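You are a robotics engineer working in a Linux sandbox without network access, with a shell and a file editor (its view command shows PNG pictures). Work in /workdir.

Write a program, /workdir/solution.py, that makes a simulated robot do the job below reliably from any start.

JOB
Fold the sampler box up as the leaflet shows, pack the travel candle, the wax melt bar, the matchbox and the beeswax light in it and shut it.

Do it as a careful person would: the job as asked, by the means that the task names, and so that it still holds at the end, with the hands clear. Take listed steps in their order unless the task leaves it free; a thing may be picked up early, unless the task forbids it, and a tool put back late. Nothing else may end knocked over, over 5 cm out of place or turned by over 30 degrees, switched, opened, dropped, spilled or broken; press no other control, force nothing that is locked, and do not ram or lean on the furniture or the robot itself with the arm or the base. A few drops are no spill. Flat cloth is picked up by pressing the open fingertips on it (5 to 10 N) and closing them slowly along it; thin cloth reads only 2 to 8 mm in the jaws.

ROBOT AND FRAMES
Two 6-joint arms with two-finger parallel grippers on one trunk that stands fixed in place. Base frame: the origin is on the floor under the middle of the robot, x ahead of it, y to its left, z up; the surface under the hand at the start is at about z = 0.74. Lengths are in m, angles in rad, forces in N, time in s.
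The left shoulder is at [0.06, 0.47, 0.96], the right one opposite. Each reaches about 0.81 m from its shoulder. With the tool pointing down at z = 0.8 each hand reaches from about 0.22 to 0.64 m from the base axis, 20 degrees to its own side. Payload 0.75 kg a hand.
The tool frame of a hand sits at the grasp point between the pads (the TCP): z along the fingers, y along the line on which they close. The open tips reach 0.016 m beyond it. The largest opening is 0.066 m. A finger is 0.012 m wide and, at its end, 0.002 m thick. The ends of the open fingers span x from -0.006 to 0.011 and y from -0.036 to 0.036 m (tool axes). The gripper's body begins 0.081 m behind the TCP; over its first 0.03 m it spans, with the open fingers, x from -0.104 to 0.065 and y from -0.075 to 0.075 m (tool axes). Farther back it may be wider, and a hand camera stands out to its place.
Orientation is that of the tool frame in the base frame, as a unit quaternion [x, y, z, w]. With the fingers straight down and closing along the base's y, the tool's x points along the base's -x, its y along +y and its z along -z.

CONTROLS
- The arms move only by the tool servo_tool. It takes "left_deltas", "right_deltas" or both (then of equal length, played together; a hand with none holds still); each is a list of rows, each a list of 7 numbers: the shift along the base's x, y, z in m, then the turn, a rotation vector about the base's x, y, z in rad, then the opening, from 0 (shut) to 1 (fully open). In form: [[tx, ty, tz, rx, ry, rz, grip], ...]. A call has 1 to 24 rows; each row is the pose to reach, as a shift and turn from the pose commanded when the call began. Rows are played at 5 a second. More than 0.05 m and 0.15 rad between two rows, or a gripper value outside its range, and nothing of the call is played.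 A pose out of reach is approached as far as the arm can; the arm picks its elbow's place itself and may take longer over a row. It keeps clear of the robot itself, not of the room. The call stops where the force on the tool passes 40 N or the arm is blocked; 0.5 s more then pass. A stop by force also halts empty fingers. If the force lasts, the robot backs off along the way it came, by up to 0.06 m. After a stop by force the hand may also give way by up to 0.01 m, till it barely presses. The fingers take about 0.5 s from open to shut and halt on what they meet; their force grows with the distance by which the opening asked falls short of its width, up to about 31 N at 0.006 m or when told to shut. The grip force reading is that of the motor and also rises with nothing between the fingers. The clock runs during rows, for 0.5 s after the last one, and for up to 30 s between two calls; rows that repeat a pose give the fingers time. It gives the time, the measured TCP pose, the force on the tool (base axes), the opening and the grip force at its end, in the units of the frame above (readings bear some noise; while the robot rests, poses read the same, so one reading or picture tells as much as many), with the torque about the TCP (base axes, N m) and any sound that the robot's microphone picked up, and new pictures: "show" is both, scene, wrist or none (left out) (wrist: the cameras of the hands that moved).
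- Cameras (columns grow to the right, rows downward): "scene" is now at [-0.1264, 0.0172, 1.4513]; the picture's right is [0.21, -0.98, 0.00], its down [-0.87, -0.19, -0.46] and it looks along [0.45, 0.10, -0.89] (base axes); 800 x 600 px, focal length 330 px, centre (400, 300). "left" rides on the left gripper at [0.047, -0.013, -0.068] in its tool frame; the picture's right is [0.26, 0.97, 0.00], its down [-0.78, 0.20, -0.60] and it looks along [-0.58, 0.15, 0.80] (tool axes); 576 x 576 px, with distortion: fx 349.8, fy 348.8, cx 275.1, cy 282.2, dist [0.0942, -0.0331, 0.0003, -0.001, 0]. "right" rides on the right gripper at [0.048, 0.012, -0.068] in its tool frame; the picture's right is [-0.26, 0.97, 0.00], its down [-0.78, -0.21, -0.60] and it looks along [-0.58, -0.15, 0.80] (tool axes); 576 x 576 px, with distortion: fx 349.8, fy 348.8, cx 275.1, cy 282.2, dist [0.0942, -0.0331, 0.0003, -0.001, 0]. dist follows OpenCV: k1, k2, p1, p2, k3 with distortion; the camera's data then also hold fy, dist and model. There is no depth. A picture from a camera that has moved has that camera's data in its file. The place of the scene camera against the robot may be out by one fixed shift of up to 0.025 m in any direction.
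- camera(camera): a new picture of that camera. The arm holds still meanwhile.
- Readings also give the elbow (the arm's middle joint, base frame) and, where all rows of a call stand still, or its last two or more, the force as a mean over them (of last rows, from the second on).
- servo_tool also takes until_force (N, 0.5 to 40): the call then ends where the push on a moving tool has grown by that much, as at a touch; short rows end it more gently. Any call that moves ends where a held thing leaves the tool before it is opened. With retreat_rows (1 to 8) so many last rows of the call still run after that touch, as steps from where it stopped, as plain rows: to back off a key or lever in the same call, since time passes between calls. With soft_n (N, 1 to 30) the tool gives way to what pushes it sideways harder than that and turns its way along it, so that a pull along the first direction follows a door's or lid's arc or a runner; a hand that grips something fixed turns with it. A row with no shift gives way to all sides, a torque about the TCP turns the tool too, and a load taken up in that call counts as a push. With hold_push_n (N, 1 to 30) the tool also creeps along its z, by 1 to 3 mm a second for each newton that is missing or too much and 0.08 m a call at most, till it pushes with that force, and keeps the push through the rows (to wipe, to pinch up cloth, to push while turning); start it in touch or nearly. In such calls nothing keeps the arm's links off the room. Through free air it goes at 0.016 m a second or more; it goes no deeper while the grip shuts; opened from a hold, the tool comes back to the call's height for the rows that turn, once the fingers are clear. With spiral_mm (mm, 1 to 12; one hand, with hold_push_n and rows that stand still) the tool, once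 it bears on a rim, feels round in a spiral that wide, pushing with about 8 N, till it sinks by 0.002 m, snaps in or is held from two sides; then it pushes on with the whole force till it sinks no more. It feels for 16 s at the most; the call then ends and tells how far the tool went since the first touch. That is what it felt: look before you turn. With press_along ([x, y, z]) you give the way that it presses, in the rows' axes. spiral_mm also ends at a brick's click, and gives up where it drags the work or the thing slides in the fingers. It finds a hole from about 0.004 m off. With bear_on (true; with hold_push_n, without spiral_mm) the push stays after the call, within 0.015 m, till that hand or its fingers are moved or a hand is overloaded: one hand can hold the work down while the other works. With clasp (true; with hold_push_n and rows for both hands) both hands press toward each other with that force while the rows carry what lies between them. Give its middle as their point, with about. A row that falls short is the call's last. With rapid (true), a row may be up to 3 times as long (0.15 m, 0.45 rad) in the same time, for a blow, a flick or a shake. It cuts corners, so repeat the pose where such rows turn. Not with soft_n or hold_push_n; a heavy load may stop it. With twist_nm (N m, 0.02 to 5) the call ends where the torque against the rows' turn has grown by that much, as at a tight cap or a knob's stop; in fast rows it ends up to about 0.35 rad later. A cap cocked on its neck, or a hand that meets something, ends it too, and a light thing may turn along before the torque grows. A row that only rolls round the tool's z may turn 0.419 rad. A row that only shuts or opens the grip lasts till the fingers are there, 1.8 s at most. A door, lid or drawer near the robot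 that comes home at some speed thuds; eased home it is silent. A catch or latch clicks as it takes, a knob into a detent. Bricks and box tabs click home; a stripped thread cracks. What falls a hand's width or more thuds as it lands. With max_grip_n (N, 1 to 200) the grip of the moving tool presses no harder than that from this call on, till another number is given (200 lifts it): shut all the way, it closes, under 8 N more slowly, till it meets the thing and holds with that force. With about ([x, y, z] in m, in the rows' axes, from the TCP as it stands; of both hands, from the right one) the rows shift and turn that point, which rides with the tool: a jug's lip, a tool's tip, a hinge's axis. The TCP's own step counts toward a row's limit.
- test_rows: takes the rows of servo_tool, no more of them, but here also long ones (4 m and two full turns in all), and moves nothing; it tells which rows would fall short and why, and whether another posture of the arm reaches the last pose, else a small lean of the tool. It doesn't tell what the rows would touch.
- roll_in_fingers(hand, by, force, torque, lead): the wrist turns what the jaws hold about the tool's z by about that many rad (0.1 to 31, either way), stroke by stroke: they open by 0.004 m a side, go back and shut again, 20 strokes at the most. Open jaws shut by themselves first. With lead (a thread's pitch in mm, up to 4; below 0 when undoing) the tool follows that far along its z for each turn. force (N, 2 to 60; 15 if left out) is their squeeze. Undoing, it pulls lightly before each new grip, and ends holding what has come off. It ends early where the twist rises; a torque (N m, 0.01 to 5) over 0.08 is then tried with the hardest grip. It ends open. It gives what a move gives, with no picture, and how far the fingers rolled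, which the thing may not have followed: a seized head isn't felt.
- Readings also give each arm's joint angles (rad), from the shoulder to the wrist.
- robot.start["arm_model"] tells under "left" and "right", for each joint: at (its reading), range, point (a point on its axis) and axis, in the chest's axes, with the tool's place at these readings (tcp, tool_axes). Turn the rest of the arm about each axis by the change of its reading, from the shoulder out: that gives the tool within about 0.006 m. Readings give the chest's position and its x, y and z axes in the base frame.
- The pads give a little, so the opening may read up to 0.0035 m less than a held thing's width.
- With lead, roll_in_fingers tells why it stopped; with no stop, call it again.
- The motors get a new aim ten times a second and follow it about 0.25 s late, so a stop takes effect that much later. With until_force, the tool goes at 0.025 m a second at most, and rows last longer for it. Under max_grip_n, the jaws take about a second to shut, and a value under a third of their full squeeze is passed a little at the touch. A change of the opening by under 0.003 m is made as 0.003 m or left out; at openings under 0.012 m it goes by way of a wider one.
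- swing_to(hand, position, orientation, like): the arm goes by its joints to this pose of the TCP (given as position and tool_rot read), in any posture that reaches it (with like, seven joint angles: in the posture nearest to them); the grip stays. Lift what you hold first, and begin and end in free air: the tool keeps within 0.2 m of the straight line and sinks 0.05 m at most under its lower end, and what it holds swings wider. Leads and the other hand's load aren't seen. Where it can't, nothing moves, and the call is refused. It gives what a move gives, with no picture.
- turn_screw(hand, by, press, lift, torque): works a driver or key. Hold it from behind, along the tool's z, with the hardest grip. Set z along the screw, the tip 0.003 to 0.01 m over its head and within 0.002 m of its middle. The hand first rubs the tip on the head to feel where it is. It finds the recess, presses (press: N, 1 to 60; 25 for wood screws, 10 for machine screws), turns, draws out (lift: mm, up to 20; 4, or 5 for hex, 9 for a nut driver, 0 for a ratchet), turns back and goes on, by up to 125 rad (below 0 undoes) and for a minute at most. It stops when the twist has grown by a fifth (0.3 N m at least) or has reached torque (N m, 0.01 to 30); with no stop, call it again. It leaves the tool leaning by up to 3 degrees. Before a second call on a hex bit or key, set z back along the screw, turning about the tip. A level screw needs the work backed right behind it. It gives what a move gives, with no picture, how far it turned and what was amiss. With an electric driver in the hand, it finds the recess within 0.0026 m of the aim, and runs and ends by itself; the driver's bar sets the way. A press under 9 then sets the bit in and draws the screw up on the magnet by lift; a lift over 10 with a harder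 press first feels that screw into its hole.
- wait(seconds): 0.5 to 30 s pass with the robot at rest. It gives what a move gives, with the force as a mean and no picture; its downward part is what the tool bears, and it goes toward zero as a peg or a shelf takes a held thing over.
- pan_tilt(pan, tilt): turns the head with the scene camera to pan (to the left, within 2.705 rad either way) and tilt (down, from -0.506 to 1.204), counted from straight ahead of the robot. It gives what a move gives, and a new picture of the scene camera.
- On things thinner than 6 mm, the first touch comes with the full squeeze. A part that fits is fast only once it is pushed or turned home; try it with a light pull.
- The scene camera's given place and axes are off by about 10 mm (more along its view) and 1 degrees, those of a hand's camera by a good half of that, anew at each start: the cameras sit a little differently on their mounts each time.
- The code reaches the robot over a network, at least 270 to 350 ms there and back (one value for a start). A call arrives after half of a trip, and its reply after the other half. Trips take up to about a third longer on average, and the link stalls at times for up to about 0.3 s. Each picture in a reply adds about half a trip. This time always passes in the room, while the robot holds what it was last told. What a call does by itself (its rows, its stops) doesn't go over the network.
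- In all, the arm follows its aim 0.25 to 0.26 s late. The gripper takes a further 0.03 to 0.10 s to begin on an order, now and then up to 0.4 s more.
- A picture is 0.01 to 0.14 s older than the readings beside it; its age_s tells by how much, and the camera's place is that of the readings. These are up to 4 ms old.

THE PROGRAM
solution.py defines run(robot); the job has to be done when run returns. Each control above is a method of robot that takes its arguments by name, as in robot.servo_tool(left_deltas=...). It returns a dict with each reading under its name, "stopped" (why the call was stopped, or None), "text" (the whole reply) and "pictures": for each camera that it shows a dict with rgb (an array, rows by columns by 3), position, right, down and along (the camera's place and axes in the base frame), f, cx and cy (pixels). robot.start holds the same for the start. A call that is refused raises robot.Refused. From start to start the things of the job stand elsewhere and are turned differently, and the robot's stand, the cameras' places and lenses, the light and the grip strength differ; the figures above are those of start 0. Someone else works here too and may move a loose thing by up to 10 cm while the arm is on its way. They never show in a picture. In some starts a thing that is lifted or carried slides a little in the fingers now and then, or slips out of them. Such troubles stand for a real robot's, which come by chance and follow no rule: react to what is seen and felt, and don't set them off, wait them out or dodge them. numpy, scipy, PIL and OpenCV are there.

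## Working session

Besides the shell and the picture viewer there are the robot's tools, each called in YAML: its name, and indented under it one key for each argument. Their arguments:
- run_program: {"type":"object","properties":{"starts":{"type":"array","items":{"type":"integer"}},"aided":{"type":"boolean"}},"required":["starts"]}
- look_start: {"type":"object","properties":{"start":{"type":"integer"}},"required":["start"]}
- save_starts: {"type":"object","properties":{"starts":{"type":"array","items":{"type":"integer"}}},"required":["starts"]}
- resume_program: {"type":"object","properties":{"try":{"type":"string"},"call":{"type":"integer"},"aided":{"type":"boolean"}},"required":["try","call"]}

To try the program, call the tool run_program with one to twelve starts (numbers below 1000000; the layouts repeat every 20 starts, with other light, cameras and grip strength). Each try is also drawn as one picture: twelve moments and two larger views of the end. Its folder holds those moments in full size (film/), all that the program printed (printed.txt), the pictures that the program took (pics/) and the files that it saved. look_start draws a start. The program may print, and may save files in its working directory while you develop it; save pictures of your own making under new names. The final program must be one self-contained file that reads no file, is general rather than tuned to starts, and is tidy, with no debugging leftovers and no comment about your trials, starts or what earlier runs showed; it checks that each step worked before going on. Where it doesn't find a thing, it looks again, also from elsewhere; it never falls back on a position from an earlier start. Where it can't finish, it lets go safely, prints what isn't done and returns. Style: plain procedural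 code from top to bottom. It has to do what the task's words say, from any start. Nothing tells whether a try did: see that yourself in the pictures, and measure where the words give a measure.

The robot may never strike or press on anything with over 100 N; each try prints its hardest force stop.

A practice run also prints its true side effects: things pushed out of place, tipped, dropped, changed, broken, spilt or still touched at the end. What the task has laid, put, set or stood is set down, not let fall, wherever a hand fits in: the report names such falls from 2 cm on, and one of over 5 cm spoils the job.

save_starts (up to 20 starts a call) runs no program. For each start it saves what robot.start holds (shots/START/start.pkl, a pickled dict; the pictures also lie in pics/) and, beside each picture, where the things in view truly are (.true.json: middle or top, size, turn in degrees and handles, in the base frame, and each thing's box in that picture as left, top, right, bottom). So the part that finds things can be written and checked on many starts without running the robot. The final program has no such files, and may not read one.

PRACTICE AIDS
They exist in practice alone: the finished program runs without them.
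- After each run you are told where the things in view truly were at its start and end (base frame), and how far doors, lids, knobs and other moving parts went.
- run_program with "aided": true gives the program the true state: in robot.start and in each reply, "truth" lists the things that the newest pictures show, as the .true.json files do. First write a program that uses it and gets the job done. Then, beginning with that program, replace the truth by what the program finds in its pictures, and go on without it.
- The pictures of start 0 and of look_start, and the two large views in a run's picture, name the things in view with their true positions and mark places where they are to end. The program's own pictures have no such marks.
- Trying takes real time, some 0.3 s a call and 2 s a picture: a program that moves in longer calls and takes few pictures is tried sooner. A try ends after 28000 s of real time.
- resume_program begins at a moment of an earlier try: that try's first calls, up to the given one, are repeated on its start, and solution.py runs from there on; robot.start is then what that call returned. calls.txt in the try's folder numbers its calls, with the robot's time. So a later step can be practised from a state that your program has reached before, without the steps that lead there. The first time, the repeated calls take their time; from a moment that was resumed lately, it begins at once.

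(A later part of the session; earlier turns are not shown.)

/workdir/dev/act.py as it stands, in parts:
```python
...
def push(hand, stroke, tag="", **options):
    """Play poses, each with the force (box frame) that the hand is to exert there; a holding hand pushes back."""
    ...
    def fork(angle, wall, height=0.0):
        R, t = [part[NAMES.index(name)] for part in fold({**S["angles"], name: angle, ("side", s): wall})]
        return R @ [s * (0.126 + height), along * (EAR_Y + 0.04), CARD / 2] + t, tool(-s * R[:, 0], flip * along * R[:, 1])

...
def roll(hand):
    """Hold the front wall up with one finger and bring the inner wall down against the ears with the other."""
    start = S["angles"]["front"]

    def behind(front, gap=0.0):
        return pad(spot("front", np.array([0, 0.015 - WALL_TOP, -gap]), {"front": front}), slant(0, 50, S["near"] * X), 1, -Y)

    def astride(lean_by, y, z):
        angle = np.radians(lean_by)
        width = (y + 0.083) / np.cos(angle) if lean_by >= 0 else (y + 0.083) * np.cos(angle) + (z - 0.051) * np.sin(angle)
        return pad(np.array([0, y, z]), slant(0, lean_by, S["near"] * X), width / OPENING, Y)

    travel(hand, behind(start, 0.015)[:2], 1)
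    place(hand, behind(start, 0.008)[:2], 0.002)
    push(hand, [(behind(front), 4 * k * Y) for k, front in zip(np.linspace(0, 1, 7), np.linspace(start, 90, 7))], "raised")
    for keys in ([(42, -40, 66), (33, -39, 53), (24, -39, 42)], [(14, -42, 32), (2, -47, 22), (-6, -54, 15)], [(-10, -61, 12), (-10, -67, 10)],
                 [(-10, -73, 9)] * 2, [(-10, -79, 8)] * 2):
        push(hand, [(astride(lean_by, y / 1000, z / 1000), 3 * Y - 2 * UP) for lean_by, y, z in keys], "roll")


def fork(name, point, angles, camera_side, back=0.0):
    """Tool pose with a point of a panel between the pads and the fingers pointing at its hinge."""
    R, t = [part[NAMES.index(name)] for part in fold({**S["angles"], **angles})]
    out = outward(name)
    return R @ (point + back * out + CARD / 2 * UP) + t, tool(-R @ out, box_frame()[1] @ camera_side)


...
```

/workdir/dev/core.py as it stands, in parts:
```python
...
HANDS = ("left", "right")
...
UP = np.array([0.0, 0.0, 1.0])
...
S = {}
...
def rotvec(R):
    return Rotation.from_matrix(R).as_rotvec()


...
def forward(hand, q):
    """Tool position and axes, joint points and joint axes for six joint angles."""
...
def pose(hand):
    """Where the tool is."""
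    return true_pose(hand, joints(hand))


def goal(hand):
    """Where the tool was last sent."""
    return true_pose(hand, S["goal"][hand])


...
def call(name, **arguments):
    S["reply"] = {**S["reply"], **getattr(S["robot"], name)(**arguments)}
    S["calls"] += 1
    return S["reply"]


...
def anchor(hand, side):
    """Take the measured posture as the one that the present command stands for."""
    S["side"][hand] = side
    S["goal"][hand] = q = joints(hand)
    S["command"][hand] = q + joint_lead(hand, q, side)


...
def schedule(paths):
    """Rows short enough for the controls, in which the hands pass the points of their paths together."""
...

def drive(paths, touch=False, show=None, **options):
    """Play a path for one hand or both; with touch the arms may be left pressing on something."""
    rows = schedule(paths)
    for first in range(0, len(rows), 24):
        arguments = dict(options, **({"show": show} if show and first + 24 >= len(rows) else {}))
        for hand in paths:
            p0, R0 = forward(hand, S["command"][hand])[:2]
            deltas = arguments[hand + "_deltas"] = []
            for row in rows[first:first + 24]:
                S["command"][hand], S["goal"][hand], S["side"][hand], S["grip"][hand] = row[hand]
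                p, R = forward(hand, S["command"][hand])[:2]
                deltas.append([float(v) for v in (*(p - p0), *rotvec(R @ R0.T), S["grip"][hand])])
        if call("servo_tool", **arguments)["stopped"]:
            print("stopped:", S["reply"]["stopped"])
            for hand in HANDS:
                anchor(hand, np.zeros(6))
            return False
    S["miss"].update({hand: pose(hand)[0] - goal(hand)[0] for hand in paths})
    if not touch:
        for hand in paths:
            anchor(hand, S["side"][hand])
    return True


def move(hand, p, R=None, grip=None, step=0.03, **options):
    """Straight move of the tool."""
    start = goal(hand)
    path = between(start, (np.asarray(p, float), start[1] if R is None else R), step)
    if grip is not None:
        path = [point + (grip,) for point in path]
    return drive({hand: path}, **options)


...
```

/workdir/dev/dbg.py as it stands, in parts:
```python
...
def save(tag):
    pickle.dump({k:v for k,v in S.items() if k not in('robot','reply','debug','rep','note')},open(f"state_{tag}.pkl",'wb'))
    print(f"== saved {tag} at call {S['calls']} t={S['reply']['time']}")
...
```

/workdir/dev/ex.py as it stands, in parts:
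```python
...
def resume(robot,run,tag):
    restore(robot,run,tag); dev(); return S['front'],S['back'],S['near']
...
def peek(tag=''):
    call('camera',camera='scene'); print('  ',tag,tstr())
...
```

```bash
cd /workdir; python3 - <<'EOF'
s=open('dev/act.py').read()
a=s.index("    for keys in ([(42, -40, 66)"); b=s.index("def fork(name")
s=s[:a]+'''    for keys, force in (([(42, -40, 66), (33, -37, 54), (24, -36, 43)], 3 * Y - UP), ([(14, -39, 32), (4, -46, 22), (-3, -54, 16)], 3 * Y - 2 * UP), ([(-6, -61, 15), (-6, -68, 15)], Y + UP),
                 ([(-6, -75, 16)] * 3, UP * 2), ([(-6, -80, 16)] * 4, UP * 2), ([(-6, -74, 14)] * 3, -6 * UP)):
        push(hand, [(astride(lean_by, y / 1000, z / 1000), force) for lean_by, y, z in keys], "roll")


'''+s[b:]
open('dev/act.py','w').write(s)

s=open('dev/core.py').read()
a=s.index("def drive("); b=s.index("def move(")
s=s[:a]+'''def drive(paths, touch=False, show=None, **options):
    """Play a path for one hand or both; with touch the arms may be left pressing on something."""
    rows = schedule(paths)
    while rows:
        part, rows = rows[:24], rows[24:]
        arguments = dict(options, **({"show": show} if show and not rows else {}))
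        for hand in paths:
            p0, R0 = forward(hand, S["command"][hand])[:2]
            deltas = arguments[hand + "_deltas"] = []
            for row in part:
                S["command"][hand], S["goal"][hand], S["side"][hand], S["grip"][hand] = row[hand]
                p, R = forward(hand, S["command"][hand])[:2]
                deltas.append([float(v) for v in (*(p - p0), *rotvec(R @ R0.T), S["grip"][hand])])
        stopped = call("servo_tool", **arguments)["stopped"]
        if stopped:
            print("stopped:", stopped)
            for hand in HANDS:
                anchor(hand, np.zeros(6))
            return False
    S["miss"].update({hand: pose(hand)[0] - goal(hand)[0] for hand in paths})
    if not touch:
        for hand in paths:
            anchor(hand, S["side"][hand])
    return True


'''+s[b:]
open('dev/core.py','w').write(s)
EOF
cat > solution.py <<'EOF'
import sys; sys.path.insert(0,'/workdir/dev')
from ex import *
@guarded
def run(robot):
    f,b,n=resume(robot,'066','a'); S['quiet']=('down','dwelt','in'); A=lambda:[round(S['angles'][k]) for k in('front','top','inner')]
    roll(f); peek(); save('b')
    p,R=pose(f); drive({f:[(p,R,0.3),(p,R,0.4),(p,R,0.6),(p,R,0.6)]}); peek('released')
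EOF
```

```text
(no output)
```

resume_program:
  try: "066_start2"
  call: 408
  aided: true

```text
start 2: the program ran to its end; ended at 967 s after 15 calls; force stops 0; side effects: sampler is still touched; sampler inner is still touched; picture: runs/068_start2/film.png
truly, at the start (base frame, m): sampler box middle [0.409, 0.002, 0.741], turned -174.0 degrees; travel candle middle [0.472, -0.392, 0.75], turned -117.0 degrees; sampler box inside top [0.409, 0.0, 0.743], turned -174.0 degrees; wax melt bar middle [0.298, -0.356, 0.749], turned -61.0 degrees; matchbox middle [0.671, -0.171, 0.748], turned 128.0 degrees; beeswax light middle [0.515, 0.232, 0.749], turned 166.0 degrees; sampler box right side middle [0.299, -0.009, 0.741], turned to 0.0 degrees (shut 90.0, open 0.0); sampler box front wall middle [0.398, 0.108, 0.741], turned to -0.0 degrees (shut 90.0, open 0.0); sampler box right front ear middle [0.288, 0.098, 0.741], turned to -0.0 degrees (shut 90.0, open 0.0); sampler box right lid wing middle [0.33, -0.218, 0.741], turned to 0.0 degrees (shut 90.0, open 0.0); sampler box wall top middle [0.396, 0.135, 0.741], turned to -0.0 degrees (shut 90.0, open 0.0); sampler box lid middle [0.43, -0.204, 0.741], turned to 0.0 degrees (shut 90.0, open 0.0); sampler box inner wall middle [0.393, 0.163, 0.741], turned to 0.0 degrees (shut 90.0, open 0.0); sampler box right back ear middle [0.31, -0.114, 0.741], turned to 0.0 degrees (shut 90.0, open 0.0); sampler box back wall middle [0.42, -0.104, 0.741], turned to -0.0 degrees (shut 90.0, open 0.0); sampler box lid flap middle [0.44, -0.3, 0.741], turned to 0.0 degrees (shut 90.0, open 0.0)
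truly, at the end (base frame, m): sampler box middle [0.414, -0.027, 0.741], turned 179.0 degrees; travel candle middle [0.472, -0.392, 0.75], turned -117.0 degrees; sampler box inside top [0.414, -0.029, 0.743], turned 179.0 degrees; wax melt bar middle [0.361, -0.439, 0.749], turned -84.0 degrees; matchbox middle [0.671, -0.171, 0.748], turned 128.0 degrees; beeswax light middle [0.419, 0.42, 0.749], turned 166.0 degrees; sampler box inner wall middle [0.415, 0.035, 0.772], turned to 60.6 degrees (shut 90.0, open 0.0); sampler box wall top middle [0.416, 0.053, 0.791], turned to 84.2 degrees (shut 90.0, open 0.0); sampler box front wall middle [0.416, 0.056, 0.766], turned to 87.3 degrees (shut 90.0, open 0.0); sampler box right front ear middle [0.358, 0.052, 0.766], turned to 89.5 degrees (shut 90.0, open 0.0); sampler box back wall middle [0.413, -0.133, 0.741], turned to 0.1 degrees (shut 90.0, open 0.0); sampler box left front ear middle [0.472, 0.05, 0.765], turned to 89.5 degrees (shut 90.0, open 0.0); sampler box left back ear middle [0.472, -0.108, 0.765], turned to 85.4 degrees (shut 90.0, open 0.0); sampler box right back ear middle [0.354, -0.109, 0.766], turned to 80.2 degrees (shut 90.0, open 0.0); sampler box left side middle [0.5, -0.029, 0.766], turned to 91.5 degrees (shut 90.0, open 0.0); sampler box right side middle [0.328, -0.026, 0.766], turned to 90.5 degrees (shut 90.0, open 0.0)
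truly, parts that move: sampler box right side turns from 90 (shut) to 0 (open) degrees: 0 at the start, 0 to 90.6 on the way, 90.5 at the end; sampler box front wall turns from 90 (shut) to 0 (open) degrees: -0 at the start, -0 to 90.5 on the way, 87.3 at the end; sampler box right front ear turns from 90 (shut) to 0 (open) degrees: -0 at the start, -0 to 90 on the way, 89.5 at the end; sampler box right lid wing turns from 90 (shut) to 0 (open) degrees: 0 at the start, 0 to 0 on the way, 0 at the end; sampler box wall top turns from 90 (shut) to 0 (open) degrees: -0 at the start, -0 to 97.8 on the way, 84.2 at the end; sampler box lid turns from 90 (shut) to 0 (open) degrees: 0 at the start, -0.1 to 0 on the way, -0.1 at the end; sampler box inner wall turns from 90 (shut) to 0 (open) degrees: 0 at the start, 0 to 75.9 on the way, 60.6 at the end; sampler box right back ear turns from 90 (shut) to 0 (open) degrees: 0 at the start, 0 to 80.4 on the way, 80.2 at the end
#414 raised l tip=(7.2 -57.1 60.4) miss=(-3.3 -4.6 -4.8) F=(6 -9 4) w=66.0  TRUE front=90 fear+=90 box=(414 -26 0) 179
#415 roll l tip=(7.1 -57.5 33.5) miss=(-4.0 -5.9 -0.5) F=(6 -11 5) w=50.0  TRUE top=85 inner=19 box=(414 -26 0) 179
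stopped: stopped in row 3 (left hand): the held thing left the tool; the commanded pose is now the measured one
#416 roll l tip=(6.7 -59.0 28.9) miss=(-4.0 -5.9 -0.5) F=(-3 3 4) w=45.9  TRUE top=94 box=(414 -26 0) 179
stopped: stopped in row 4 (left hand): the held thing left the tool; the commanded pose is now the measured one
#417 roll l tip=(8.1 -63.3 20.4) miss=(-4.0 -5.9 -0.5) F=(-2 2 2) w=26.5  TRUE top=98 inner=53 box=(416 -32 0) 178
#418 roll l tip=(10.1 -69.7 22.0) miss=(6.4 9.7 2.1) F=(4 1 -0) w=20.7  TRUE top=95 inner=65 box=(415 -29 1) 179
#419 roll l tip=(11.0 -71.5 21.8) miss=(7.2 10.4 2.1) F=(-8 17 -4) w=20.1  TRUE top=92 inner=69 box=(414 -27 1) 179
#420 roll l tip=(10.6 -71.8 21.8) miss=(1.8 11.3 17.1) F=(8 -4 17) w=19.4  TRUE top=88 inner=74 box=(414 -27 0) 179
    TRUE  box=(414 -27 0) 179
== saved b at call 421 t=963.8
   released TRUE front=87 top=84 inner=61 box=(414 -27 0) 179
== saved z at call 423 t=966.6
```

```bash
cd /workdir; ls; ls dev; wc -l dev/*.py; cat dev/core.py
```

```text
dev
pics
runs
shots
solution.py
start0
__pycache__
act.py
act_old.py
clear.py
common.py
core.py
dbg.py
ex.py
kin.py
last.sh
mont.py
mot.py
t1.py
t10.py
t11.py
t12.py
t13.py
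t14.py
t15.py
t16.py
t17.py
t2.py
t3.py
t4.py
t5.py
t6.py
t7.py
t8.py
t9.py
vis.py
   284 dev/act.py
   317 dev/act_old.py
   119 dev/clear.py
    28 dev/common.py
   241 dev/core.py
    48 dev/dbg.py
    40 dev/ex.py
    25 dev/kin.py
    21 dev/mont.py
    61 dev/mot.py
    18 dev/t1.py
    18 dev/t10.py
    10 dev/t11.py
    21 dev/t12.py
    15 dev/t13.py
    13 dev/t14.py
    12 dev/t15.py
    13 dev/t16.py
    15 dev/t17.py
    18 dev/t2.py
    68 dev/t3.py
    21 dev/t4.py
    24 dev/t5.py
    31 dev/t6.py
    20 dev/t7.py
    56 dev/t8.py
    13 dev/t9.py
   355 dev/vis.py
  1925 total
import numpy as np
import cv2
from scipy.ndimage import map_coordinates
from scipy.optimize import least_squares
from scipy.spatial.transform import Rotation

HANDS = ("left", "right")
TABLE = 0.74
OPENING = 0.0659
DOWN = np.diag([-1.0, 1.0, -1.0])
UP = np.array([0.0, 0.0, 1.0])
JOINTS = [0, 1, 3, 4, 5, 6]
STIFFNESS = np.array([80.0, 220.0, 220.0, 15.0, 80.0, 12.0])
S = {}


class Failed(Exception):
    """A step could not be done."""


# ---------------------------------------------------------------- geometry

def unit(v):
    v = np.asarray(v, float)
    return v / np.linalg.norm(v, axis=-1, keepdims=True)


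def rot(vector):
    return cv2.Rodrigues(np.asarray(vector, float))[0]


def rotvec(R):
    return Rotation.from_matrix(R).as_rotvec()


def turn(axis, degrees):
    return rot(unit(axis) * np.radians(degrees))


def tool(along, x_hint):
    """Tool orientation with the fingers pointing along a direction."""
    z = unit(along)
    x = unit(np.asarray(x_hint, float) - z * (z @ x_hint))
    return np.c_[x, np.cross(z, x), z]


# ---------------------------------------------------------------- arms

def forward(hand, q):
    """Tool position and axes, joint points and joint axes for six joint angles."""
    m = S["arm"][hand]
    R, t, points, axes = np.eye(3), np.zeros(3), [], []
    for point, axis, angle in zip(m["point"], m["axis"], q - m["at"]):
        points.append(R @ point + t)
        axes.append(R @ axis)
        step = rot(axis * angle)
        t = t + R @ (point - step @ point)
        R = R @ step
    return R @ m["tcp"] + t, R @ m["axes"], np.array(points), np.array(axes)


def inverse(hand, q, p, R):
    """Joint angles near q for a tool pose, and how far they fall short."""
    low, high = S["arm"][hand]["range"].T
    for _ in range(40):
        p1, R1, points, axes = forward(hand, q)
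        error = np.r_[p - p1, 0.2 * cv2.Rodrigues(R @ R1.T)[0].ravel()]
        if np.linalg.norm(error) < 5e-5:
            break
        jac = np.vstack([np.cross(axes, p1 - points).T, 0.2 * axes.T])
        step = jac.T @ np.linalg.solve(jac @ jac.T + 1e-5 * np.eye(6), error)
        q = np.clip(q + step * min(1.0, 0.25 / (np.abs(step).max() + 1e-12)), low, high)
    return q, np.linalg.norm(error)


def joint_lead(hand, q, side):
    """How far each joint's command has to lead it against friction and sag."""
    p, _, points, axes = forward(hand, q)
    lever = 0.4 * (points[1] + points[2]) + 0.35 * (points[2] + points[4]) + 0.45 * (points[4] + p) - 2.4 * points[1]
    load = 9.81 * axes[1] @ np.cross(UP, lever)
    lead = side * np.array([0.003, 0.0085 + 0.0016 * abs(load), 0.009, 0.0032, 0.0055, 0.0033]) * S["friction"][hand]
    lead[1] -= 0.0034 * load
    return lead


def joints(hand):
    """Measured joint angles, refined by the finer pose reading."""
    q = np.array(S["reply"][hand + "_joint angles"])[JOINTS]
    R = Rotation.from_quat(S["reply"][hand + "_tool_rot"]).as_matrix()
    return inverse(hand, q, np.array(S["reply"][hand + "_position"]), R)[0]


def true_pose(hand, q):
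    p, R = forward(hand, q)[:2]
    return p + S["shift"][hand], S["twist"][hand] @ R


def pose(hand):
    """Where the tool is."""
    return true_pose(hand, joints(hand))


def goal(hand):
    """Where the tool was last sent."""
    return true_pose(hand, S["goal"][hand])


def solve(hand, q, p, R):
    return inverse(hand, q, p - S["shift"][hand], S["twist"][hand].T @ R)


def pushing(hand, where, force, torque=np.zeros(3)):
    """Where to send the tool so that, held up at a pose, its fingertips push with a force and a torque."""
    q = solve(hand, S["goal"][hand], *where[:2])[0]
    p, R, points, axes = forward(hand, q)
    return true_pose(hand, q + (np.cross(axes, p + 0.016 * R[:, 2] - points) @ force + axes @ torque) / STIFFNESS) + where[2:]


def call(name, **arguments):
    S["reply"] = {**S["reply"], **getattr(S["robot"], name)(**arguments)}
    S["calls"] += 1
    return S["reply"]


def begin(robot):
    start = robot.start
    S.update(robot=robot, reply=start, calls=0, arm={}, shift={}, twist={}, goal={}, command={}, side={},
             grip={}, mount={}, given={}, friction={}, miss={}, holding={})
    chest = np.array(start["chest position"])
    for hand in HANDS:
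        m = start["arm_model"][hand]
        S["arm"][hand] = dict(point=np.array(m["point"])[JOINTS] + chest, axis=unit(np.array(m["axis"])[JOINTS]),
                              at=np.array(m["at"])[JOINTS], range=np.array(m["range"])[JOINTS] + [0.04, -0.04],
                              tcp=np.array(m["tcp"]) + chest, axes=Rotation.from_matrix(np.array(m["tool_axes"]).T).as_matrix())
        S["shift"][hand], S["twist"][hand], S["friction"][hand] = np.zeros(3), np.eye(3), 1.0
        S["grip"][hand] = min(1.0, start[hand + "_width"] / OPENING)
        anchor(hand, np.zeros(6))
        picture, (p, R) = start["pictures"][hand], pose(hand)
        S["given"][hand] = ((picture["position"] - p) @ R, R.T @ camera_axes(picture))


def camera_axes(picture):
    return Rotation.from_matrix(np.c_[picture["right"], picture["down"], picture["along"]]).as_matrix()


def anchor(hand, side):
    """Take the measured posture as the one that the present command stands for."""
    S["side"][hand] = side
    S["goal"][hand] = q = joints(hand)
    S["command"][hand] = q + joint_lead(hand, q, side)


def between(a, b, step=0.03):
    """Poses on the straight way from a to b, without a."""
    shift, vector = b[0] - a[0], rotvec(b[1] @ a[1].T)
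    n = int(max(np.linalg.norm(shift) / step, np.linalg.norm(vector) / min(0.12, 8 * step))) + 1
    return [(a[0] + shift * k / n, rot(vector * k / n) @ a[1]) for k in range(1, n + 1)]


def plan(hand, path):
    """Joint commands for a path, each joint led by its friction in the way that it is about to go."""
    q = held = S["goal"][hand]
    side, grip, steps = S["side"][hand], S["grip"][hand], []
    for point in path:
        target, short = solve(hand, q, point[0], point[1])
        if short > 0.002:
            raise Failed(f"the {hand} hand cannot reach {np.round(point[0], 3)}")
        moving = ((np.abs(target - held) > 0.0012) | ((target - held) * side > 0)) & (hand not in S["holding"])
        side, held = np.where(moving, np.sign(target - held), side), np.where(moving, target, held)
        if not steps:
            steps.append((q + joint_lead(hand, q, side), q, side, grip))
        q, grip = target, point[2] if len(point) > 2 else grip
        steps.append((q + joint_lead(hand, q, side), q, side, grip))
    return steps


def schedule(paths):
    """Rows short enough for the controls, in which the hands pass the points of their paths together."""
    plans = {hand: plan(hand, path) for hand, path in paths.items()}
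    last, rows = {hand: (S["command"][hand], S["goal"][hand]) for hand in plans}, []
    for index in range(max(len(steps) for steps in plans.values())):
        aims, n = {hand: steps[min(index, len(steps) - 1)] for hand, steps in plans.items()}, 1
        for hand, aim in aims.items():
            (p0, R0), (p1, R1) = forward(hand, last[hand][0])[:2], forward(hand, aim[0])[:2]
            n = max(n, 1 + int(max(np.linalg.norm(p1 - p0) / 0.046, np.linalg.norm(rotvec(R1 @ R0.T)) / 0.138,
                                   np.abs(aim[0] - last[hand][0]).max() / 0.25)))
        for k in np.arange(1, n + 1) / n:
            rows.append({hand: (*[a + (b - a) * k for a, b in zip(last[hand][:2], aim)], *aim[2:]) for hand, aim in aims.items()})
        last = aims
    return rows


def drive(paths, touch=False, show=None, **options):
    """Play a path for one hand or both; with touch the arms may be left pressing on something."""
    rows = schedule(paths)
    while rows:
        part, rows = rows[:24], rows[24:]
        arguments = dict(options, **({"show": show} if show and not rows else {}))
        for hand in paths:
            p0, R0 = forward(hand, S["command"][hand])[:2]
            deltas = arguments[hand + "_deltas"] = []
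            for row in part:
                S["command"][hand], S["goal"][hand], S["side"][hand], S["grip"][hand] = row[hand]
                p, R = forward(hand, S["command"][hand])[:2]
                deltas.append([float(v) for v in (*(p - p0), *rotvec(R @ R0.T), S["grip"][hand])])
        stopped = call("servo_tool", **arguments)["stopped"]
        if stopped:
            print("stopped:", stopped)
            for hand in HANDS:
                anchor(hand, np.zeros(6))
            return False
    S["miss"].update({hand: pose(hand)[0] - goal(hand)[0] for hand in paths})
    if not touch:
        for hand in paths:
            anchor(hand, S["side"][hand])
    return True


def move(hand, p, R=None, grip=None, step=0.03, **options):
    """Straight move of the tool."""
    start = goal(hand)
    path = between(start, (np.asarray(p, float), start[1] if R is None else R), step)
    if grip is not None:
        path = [point + (grip,) for point in path]
    return drive({hand: path}, **options)


def shift(hand, by, **options):
    return move(hand, goal(hand)[0] + by, **options)


def place(hand, where, within=0.001):
    """Move through free air and correct what the arm missed."""
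    for _ in range(4):
        move(hand, *where)
        if np.linalg.norm(pose(hand)[0] - where[0]) < within:
            break


def set_grip(hand, opening, rows=3, **options):
    return drive({hand: [goal(hand) + (opening,)] * rows}, touch=True, **options)
```

```bash
cd /workdir; cat dev/act.py; cat dev/ex.py; cat solution.py
```

```text
from vis import *

# ---------------------------------------------------------------- moves in the box frame

X, Y = np.array([1.0, 0.0, 0.0]), np.array([0.0, 1.0, 0.0])


def slant(toward_x, toward_y, camera_side):
    """Tool orientation with the fingers pointing down, leaning by so many degrees toward x and y."""
    return tool([np.tan(np.radians(toward_x)), np.tan(np.radians(toward_y)), -1], camera_side)


def lean(heading, degrees):
    """Tool orientation with both fingertips level, leaning toward a heading (degrees from x) and the camera on the other side."""
    way = np.array([np.cos(np.radians(heading)), np.sin(np.radians(heading)), 0])
    return tool(polar(way, degrees - 90), -way)


def tip_corners(opening):
    half = opening * OPENING / 2
    return np.array([(x, s * y, 0.016) for x in (-0.002, 0.0079) for y in (half, half + 0.0021) for s in (1, -1)])


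def at(point, R, opening=0.0, lead=None):
    """Tool pose with the fingertips over a point of the box frame and their lowest corner at its height.

    With lead, the low corner that lies farthest that way takes the place of the tips' middle."""
    corners = tip_corners(opening) @ R.T
    offset = corners.mean(0) if lead is None else corners[(corners @ (lead - UP)).argmax()].copy()
    offset[2] = corners[:, 2].min()
    origin, axes = box_frame()
    return origin + axes @ (point - offset), axes @ R


def spot(name, point, angles):
    """Where a point of the flat blank lies in the box frame once the hinges are turned."""
    origin, axes = box_frame()
    R, t = fold({**S["angles"], **angles})
    return (R[NAMES.index(name)] @ point + t[NAMES.index(name)] - origin) @ axes


def outward(name):
    """The way from a panel's hinge to its free edge in the flat blank."""
    return np.cross(UP, PANELS[name]["axis"])


def polar(out, degrees):
    a = np.radians(degrees)
    return out * np.cos(a) + UP * np.sin(a)


def travel(hand, where, opening=None, height=0.11):
    """Go to a pose by way of a height that clears the card."""
    start, path = goal(hand), []
    way = [start] + [(np.r_[p[:2], max(p[2], TABLE + height)], R) for p, R in (start, where)] + [where]
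    for index in range(3):
        if index == 1 or abs(way[index][0][2] - way[index + 1][0][2]) > 1e-3:
            grip = S["grip"][hand] if index == 0 or opening is None else opening
            path += [point + (grip,) for point in between(way[index], way[index + 1])]
    drive({hand: path})


def push(hand, stroke, tag="", **options):
    """Play poses, each with the force (box frame) that the hand is to exert there; a holding hand pushes back."""
    axes = box_frame()[1]
    paths = {hand: [pushing(hand, where, axes @ force) for where, force in stroke]}
    for other, (held, down) in S["holding"].items():
        paths[other] = []
        for where, force in stroke:
            back = -0.8 * axes @ (force * [1, 1, 0])
            paths[other].append(pushing(other, held, back - down * UP, np.cross(where[0] - held[0], back) * UP))
    done = drive(paths, touch=True, show=S.get("show") if tag else None, **options)
    if tag:
        for hand in paths: S["rep"](hand, tag)
    return done


def hold(hand, point, R, force=14.0, opening=1.0):
    """Press a flat panel on the table with the fingertips."""
    travel(hand, at(point + 0.06 * UP, R, opening), opening)
    look(hand)
    place(hand, at(point + 0.004 * UP, R, opening))
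    push(hand, [(at(point, R, opening), 0 * UP), (at(point, R, opening), -force * UP)])
    S["holding"] = {hand: (at(point, R, opening), force)}


def let_go():
    holding, S["holding"] = S["holding"], {}
    for hand in holding:
        drive({hand: [pose(hand), (pose(hand)[0] + 0.03 * UP, pose(hand)[1])]})


def withdraw(hand, way):
    """Take the push off a hand and draw it away (box frame)."""
    p, R = pose(hand)
    push(hand, [((p + box_frame()[1] @ way * share, R), 0 * UP) for share in (0, 0.4, 1)])
    anchor(hand, S["side"][hand])


def press_on(hand, where, force, rounds=2, tag=""):
    """Send the tool beyond a pose by what it fell short of it."""
    axes = box_frame()[1]
    for _ in range(rounds):
        short = (where[0] - pose(hand)[0]) @ axes
        if np.linalg.norm(short) < 0.002:
            break
        force = force + np.clip(250 * short, -2, 2)
        push(hand, [(where, force)], tag)


def pad(point, R, opening, out):
    """Tool pose with the low corner of the outer finger's pad at a point of the box frame."""
    way = np.sign(R[:, 1] @ out) * R[:, 1]
    corner = R @ [0.0079 if R[2, 0] < 0 else -0.002, 0, 0.016] + way * opening * OPENING / 2
    origin, axes = box_frame()
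    return origin + axes @ (point - corner), axes @ R, opening


def pry(hand, name, edge, R, end, over=20.0, narrow=0.5, squeeze=6.5):
    """Crease flat card: press a fingertip against a panel's cut edge and carry the edge up briskly by friction.

    End gives the angles that the hinges are to reach."""
    out, start = outward(name), {hinge: S["angles"].get(hinge, 0.0) for hinge in end}
    height = spot(name, edge, {})[2]

    def tip(share, gap=0.0, above=0.0):
        angles = {hinge: start[hinge] + share * (end[hinge] - start[hinge]) for hinge in end}
        slope = sum(angles.values())
        turned = np.interp(slope, (12, 50), (0, over))
        bite = np.interp(slope, (55, 90), (np.clip(height, 0, 0.008), 0.016))
        point = spot(name, edge, angles) - bite * polar(out, 82 + turned) + gap * out + above * UP
        where = pad(point, turn(PANELS[name]["axis"], turned) @ R, np.interp(slope, (40, 70), (1, narrow)), out)
        return where, -np.interp(slope, (32, 70), (squeeze, 2)) * out

    down = 6 * UP * (height < 0.008)
    travel(hand, tip(0, 0.007, 0.02)[0][:2], 1, 0.11)
    place(hand, tip(0, 0.007, 0.004)[0][:2])
    stroke = [(tip(0, 0.007)[0], 0 * UP)]
    stroke += [(tip(0, gap)[0], -share * squeeze * out - down) for gap, share in ((0.007, 0), (0.004, 0.2), (0, 0.6), (0, 1))]
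    push(hand, stroke, "in")
    if down.any():
        p, R1 = pose(hand)
        error = (p + tip_corners(1) @ R1.T)[:, 2].min() - TABLE
        print("   z error %.1f" % (error * 1000))
        S["shift"][hand] = S["shift"][hand] - np.clip(error, -0.004, 0.004) * UP
    rows = 2 + int(np.linalg.norm(spot(name, edge, end) - spot(name, edge, {})) / 0.012)
    stroke = [(tip(0)[0], -squeeze * out - 0.4 * down)] + [tip(share) for share in np.linspace(0, 1, rows + 1)[1:] ** 1.4]
    push(hand, stroke, "pried")
    withdraw(hand, 0.05 * UP + 0.015 * out)


def sweep(hand, name, edge, R, end, press=2.0, dwell=6.0):
    """Push a lifted panel over with the shut fingers and keep it there till the crease has set."""
    out, start = outward(name), S["angles"][name]
    face = 111.5 - np.degrees(np.arctan2(-R[:, 2] @ out, -R[2, 2]))

    def tip(angle, gap=0.0):
        point = spot(name, edge, {name: angle}) - np.interp(angle, (60, 100), (0.016, 0.01)) * polar(out, max(angle, face)) + gap * out
        return at(np.r_[point[:2], max(point[2], 0.002)], R, 0, -out)

    travel(hand, tip(start, 0.012), 0, 0.08)
    place(hand, tip(start, 0.005), 0.002)
    stroke = [(tip(angle), 1.5 * k * polar(out, angle + 90)) for k, angle in zip(np.linspace(0, 1, 12), np.linspace(start, end, 12))]
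    push(hand, stroke + [(tip(end), stroke[-1][1] - k * press * UP) for k in (0.3, 0.6, 1)], "swept")
    call("wait", seconds=dwell)
    S["note"]("dwelt")
    push(hand, [(tip(end), 0 * UP), (tip(end - 15), 0 * UP)])
    withdraw(hand, 0.06 * polar(out, 55))


def swing_ear(hand, name, end, flip=1, side=89.0, gap=0.0, dwell=3.0):
    """Take an ear of a raised side loosely between the fingers and turn it inward about its hinge."""
    s, start = name[1], S["angles"].get(name, 0.0)
    along = -1 if name[0] == "front ear" else 1

    def fork(angle, wall, height=0.0):
        R, t = [part[NAMES.index(name)] for part in fold({**S["angles"], name: angle, ("side", s): wall})]
        return R @ [s * (0.126 + height), along * (EAR_Y + 0.04), CARD / 2] + t, tool(-s * R[:, 0], flip * along * R[:, 1])

    rest, narrow = S["angles"]["side", s], gap / OPENING
    travel(hand, fork(start, rest, 0.035), 0.4, 0.085)
    place(hand, fork(start, rest, 0.03), 0.0015)
    drive({hand: [fork(start, rest, 0.015), fork(start, rest), fork(start, rest) + (narrow,), fork(start, side), fork(start, side)]}, touch=True, max_grip_n=10)
    for part in np.array_split(np.linspace(start, end, 21), 3):
        push(hand, [(fork(angle, side), 0 * UP) for angle in part], "ear")
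    call("wait", seconds=dwell)
    back = 0.6 * end - 2
    push(hand, [(fork(angle, side), 0 * UP) for angle in np.linspace(end, back, 6)])
    drive({hand: [fork(back, side) + (0.3,)] * 3 + [fork(back, side, 0.025), fork(back, side, 0.05)]}, max_grip_n=200)


def drag(hand, point, R, target, force=6.0):
    """Slide the blank under the open fingertips to a place on the table."""
    travel(hand, at(point + 0.05 * UP, R, 1), 1)
    place(hand, at(point + 0.004 * UP, R, 1))
    push(hand, [(at(point, R, 1), 0 * UP), (at(point, R, 1), -force * UP), (at(point, R, 1), -force * UP)])
    (p0, R0), start = pose(hand), S["box"].copy()
    lever = p0[:2] - start[:2]
    change = np.r_[target[:2] - start[:2], (target[2] - start[2] + np.pi) % (2 * np.pi) - np.pi]
    sent = np.zeros(3)
    for _ in range(4):
        path = []
        for k in np.linspace(0, 1, 3 + int(np.abs(change * [1, 1, 0.2]).max() / 0.012))[1:]:
            S["box"] = start + sent + k * change
            path.append(pushing(hand, at(point, R, 1), -force * UP))
        sent = sent + change
        drive({hand: path}, touch=True)
        p1, R1 = pose(hand)
        yaw = rotvec(R1 @ R0.T)[2]
        S["box"] = np.r_[p1[:2] - rot([0, 0, yaw])[:2, :2] @ lever, start[2] + yaw]
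        change = np.r_[target[:2] - S["box"][:2], (target[2] - S["box"][2] + np.pi) % (2 * np.pi) - np.pi]
        if np.abs(change * [1, 1, 0.2]).max() < 0.005:
            break
    drive({hand: [pose(hand), (pose(hand)[0] + 0.03 * UP, pose(hand)[1])]})


def raise_front(hand):
    """Push the lifted strip upright with the shut fingers and fold its end over the ears."""
    front, top = S["angles"]["front"], S["angles"].get("top", 0.0) + S["angles"].get("inner", 0.0)

    def behind(reach, front, top, inner=0.0, gap=0.002):
        point = spot("inner", np.array([0, -0.1376 - reach, -gap]), {"front": front, "top": top, "inner": inner})
        return pad(point, slant(0, np.interp(front + top, (90, 170), (50, 15)), S["near"] * X), 0, -Y)

    travel(hand, behind(0.055, front, top, gap=0.025)[:2], 0)
    place(hand, behind(0.04, front, top, gap=0.018)[:2], 0.002)
    stroke = [(behind(0.028, front, top, gap=0.012), 0 * UP)]
    for share in np.linspace(0, 1, 8):
        angles = front + share * (90 - front), top + min(8, 40 * share)
        stroke.append((behind(0.026 - 0.01 * share, *angles), 2.5 * polar(-Y, sum(angles) + 90)))
    push(hand, stroke, "stood")
    push(hand, [(behind(np.interp(angle, (30, 90), (0.016, 0.022)), 90, angle), 2 * Y + 3 * polar(Y, -angle)) for angle in np.linspace(top + 8, 90, 6)], "top")
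    push(hand, [(behind(0.024 + 0.00025 * inner, 90, 97, inner), 2.5 * Y - 5 * UP) for inner in (5, 15, 25, 35, 45)], "inner")
    call("wait", seconds=3)
    withdraw(hand, 0.06 * UP)


def roll(hand):
    """Hold the front wall up with one finger and bring the inner wall down against the ears with the other."""
    start = S["angles"]["front"]

    def behind(front, gap=0.0):
        return pad(spot("front", np.array([0, 0.015 - WALL_TOP, -gap]), {"front": front}), slant(0, 50, S["near"] * X), 1, -Y)

    def astride(lean_by, y, z):
        angle = np.radians(lean_by)
        width = (y + 0.083) / np.cos(angle) if lean_by >= 0 else (y + 0.083) * np.cos(angle) + (z - 0.051) * np.sin(angle)
        return pad(np.array([0, y, z]), slant(0, lean_by, S["near"] * X), width / OPENING, Y)

    travel(hand, behind(start, 0.015)[:2], 1)
    place(hand, behind(start, 0.008)[:2], 0.002)
    push(hand, [(behind(front), 4 * k * Y) for k, front in zip(np.linspace(0, 1, 7), np.linspace(start, 90, 7))], "raised")
    for keys, force in (([(42, -40, 66), (33, -37, 54), (24, -36, 43)], 3 * Y - UP), ([(14, -39, 32), (4, -46, 22), (-3, -54, 16)], 3 * Y - 2 * UP), ([(-6, -61, 15), (-6, -68, 15)], Y + UP),
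                 ([(-6, -75, 16)] * 3, UP * 2), ([(-6, -80, 16)] * 4, UP * 2), ([(-6, -74, 14)] * 3, -6 * UP)):
        push(hand, [(astride(lean_by, y / 1000, z / 1000), force) for lean_by, y, z in keys], "roll")


def fork(name, point, angles, camera_side, back=0.0):
    """Tool pose with a point of a panel between the pads and the fingers pointing at its hinge."""
    R, t = [part[NAMES.index(name)] for part in fold({**S["angles"], **angles})]
    out = outward(name)
    return R @ (point + back * out + CARD / 2 * UP) + t, tool(-R @ out, box_frame()[1] @ camera_side)


def carry(hand, name, point, camera_side, target):
    """Grip a standing wall from above and slide the box to a place on the table."""
    def grip(back=0.0):
        return fork(name, point, {}, camera_side, back)

    travel(hand, grip(0.045), 0.5)
    place(hand, grip(0.036), 0.0015)
    drive({hand: [grip(0.02), grip(0.01), grip()]})
    set_grip(hand, 0, 5, max_grip_n=20)
    start, path = S["box"].copy(), []
    change = np.r_[target[:2] - start[:2], (target[2] - start[2] + np.pi) % (2 * np.pi) - np.pi]
    for k in np.linspace(0, 1, 3 + int(np.abs(change * [1, 1, 0.2]).max() / 0.012))[1:]:
        S["box"] = start + k * change
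        path.append(grip())
    drive({hand: path})
    drive({hand: [grip() + (0.5,)] * 3 + [grip(0.025), grip(0.05)]}, max_grip_n=200)




from dbg import *
from act import *
def W(p): o,B=box_frame(); return o+B@np.asarray(p,float)
def V(*a): return np.array(a,float)/1000
def note(tag,*a):
    if tag=='dwelt' and tag not in S.get('quiet',()): call('camera',camera='scene')
    if tag not in S.get('quiet',()): print(f"#{S['calls']} {tag}",*a,tstr() if tag not in('down','squeezed') else '')
def dev(): S.update(debug=debug,rep=rep,note=note,show='wrist')
def setup(robot):
    begin(robot); dev(); S['angles']={}; S['box']=true_box(); S['miss']={}
    yaw=S['box'][2]
    S['front']='left' if np.cos(yaw)<0 else 'right'; S['back']='right' if S['front']=='left' else 'left'; S['near']=1 if np.cos(yaw)<0 else -1
    f,b=S['front'],S['back']
    drive({f:[p+(1,) for p in between(goal(f),at(V(0,-190,145),slant(0,0,-Y)))],b:[p+(1,) for p in between(goal(b),at(V(0,200,145),slant(0,0,Y)))]})
    call('pan_tilt',pan=0.0,tilt=1.0)
    look(f,first=True); look(b,first=True)
    return f,b,S['near']
def resume(robot,run,tag):
    restore(robot,run,tag); dev(); return S['front'],S['back'],S['near']
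def park(*hands,z=130):
    for h in hands: travel(h,at(V(0,220*own(h),z),slant(0,-10*own(h),Y*own(h))),1)
def own(h): return 1 if h==S['back'] else -1
def peek(tag=''):
    call('camera',camera='scene'); print('  ',tag,tstr())
def sync():
    call('camera',camera='scene'); S['angles'].update({**S.get('shown',{}),**true_angles()})
def guarded(fn):
    import traceback
    def run(robot):
        try: fn(robot)
        except Exception as e: print('ERR',repr(e),[f'{t.name}:{t.lineno}' for t in traceback.extract_tb(e.__traceback__)][1:6])
        save('z')
    return run
def cheat_move(h,name,to):
    call('camera',camera='scene'); t=truth()[name]; c=np.array(t['centre']); R=slant(0,0,[-1,0,0]) if 0 else box_frame()[1]@slant(0,-10*own(h),Y*own(h))
    travel(h,(c+[0,0,0.05],R),1); place(h,(np.r_[c[:2],TABLE+0.021],R),0.002); set_grip(h,0,5); anchor(h,S['side'][h])
    travel(h,(np.r_[to,TABLE+0.022],R),None,0.06); set_grip(h,1,4); shift(h,[0,0,0.06])
def tlook(h,**k):
    call('camera',camera='scene'); A=true_angles(); call('camera',camera=h); A.update(true_angles()); S['angles'].update(A)
    return look(h,fresh=False,**k)
import sys; sys.path.insert(0,'/workdir/dev')
from ex import *
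@guarded
def run(robot):
    f,b,n=resume(robot,'066','a'); S['quiet']=('down','dwelt','in'); A=lambda:[round(S['angles'][k]) for k in('front','top','inner')]
    roll(f); peek(); save('b')
    p,R=pose(f); drive({f:[(p,R,0.3),(p,R,0.4),(p,R,0.6),(p,R,0.6)]}); peek('released')
```

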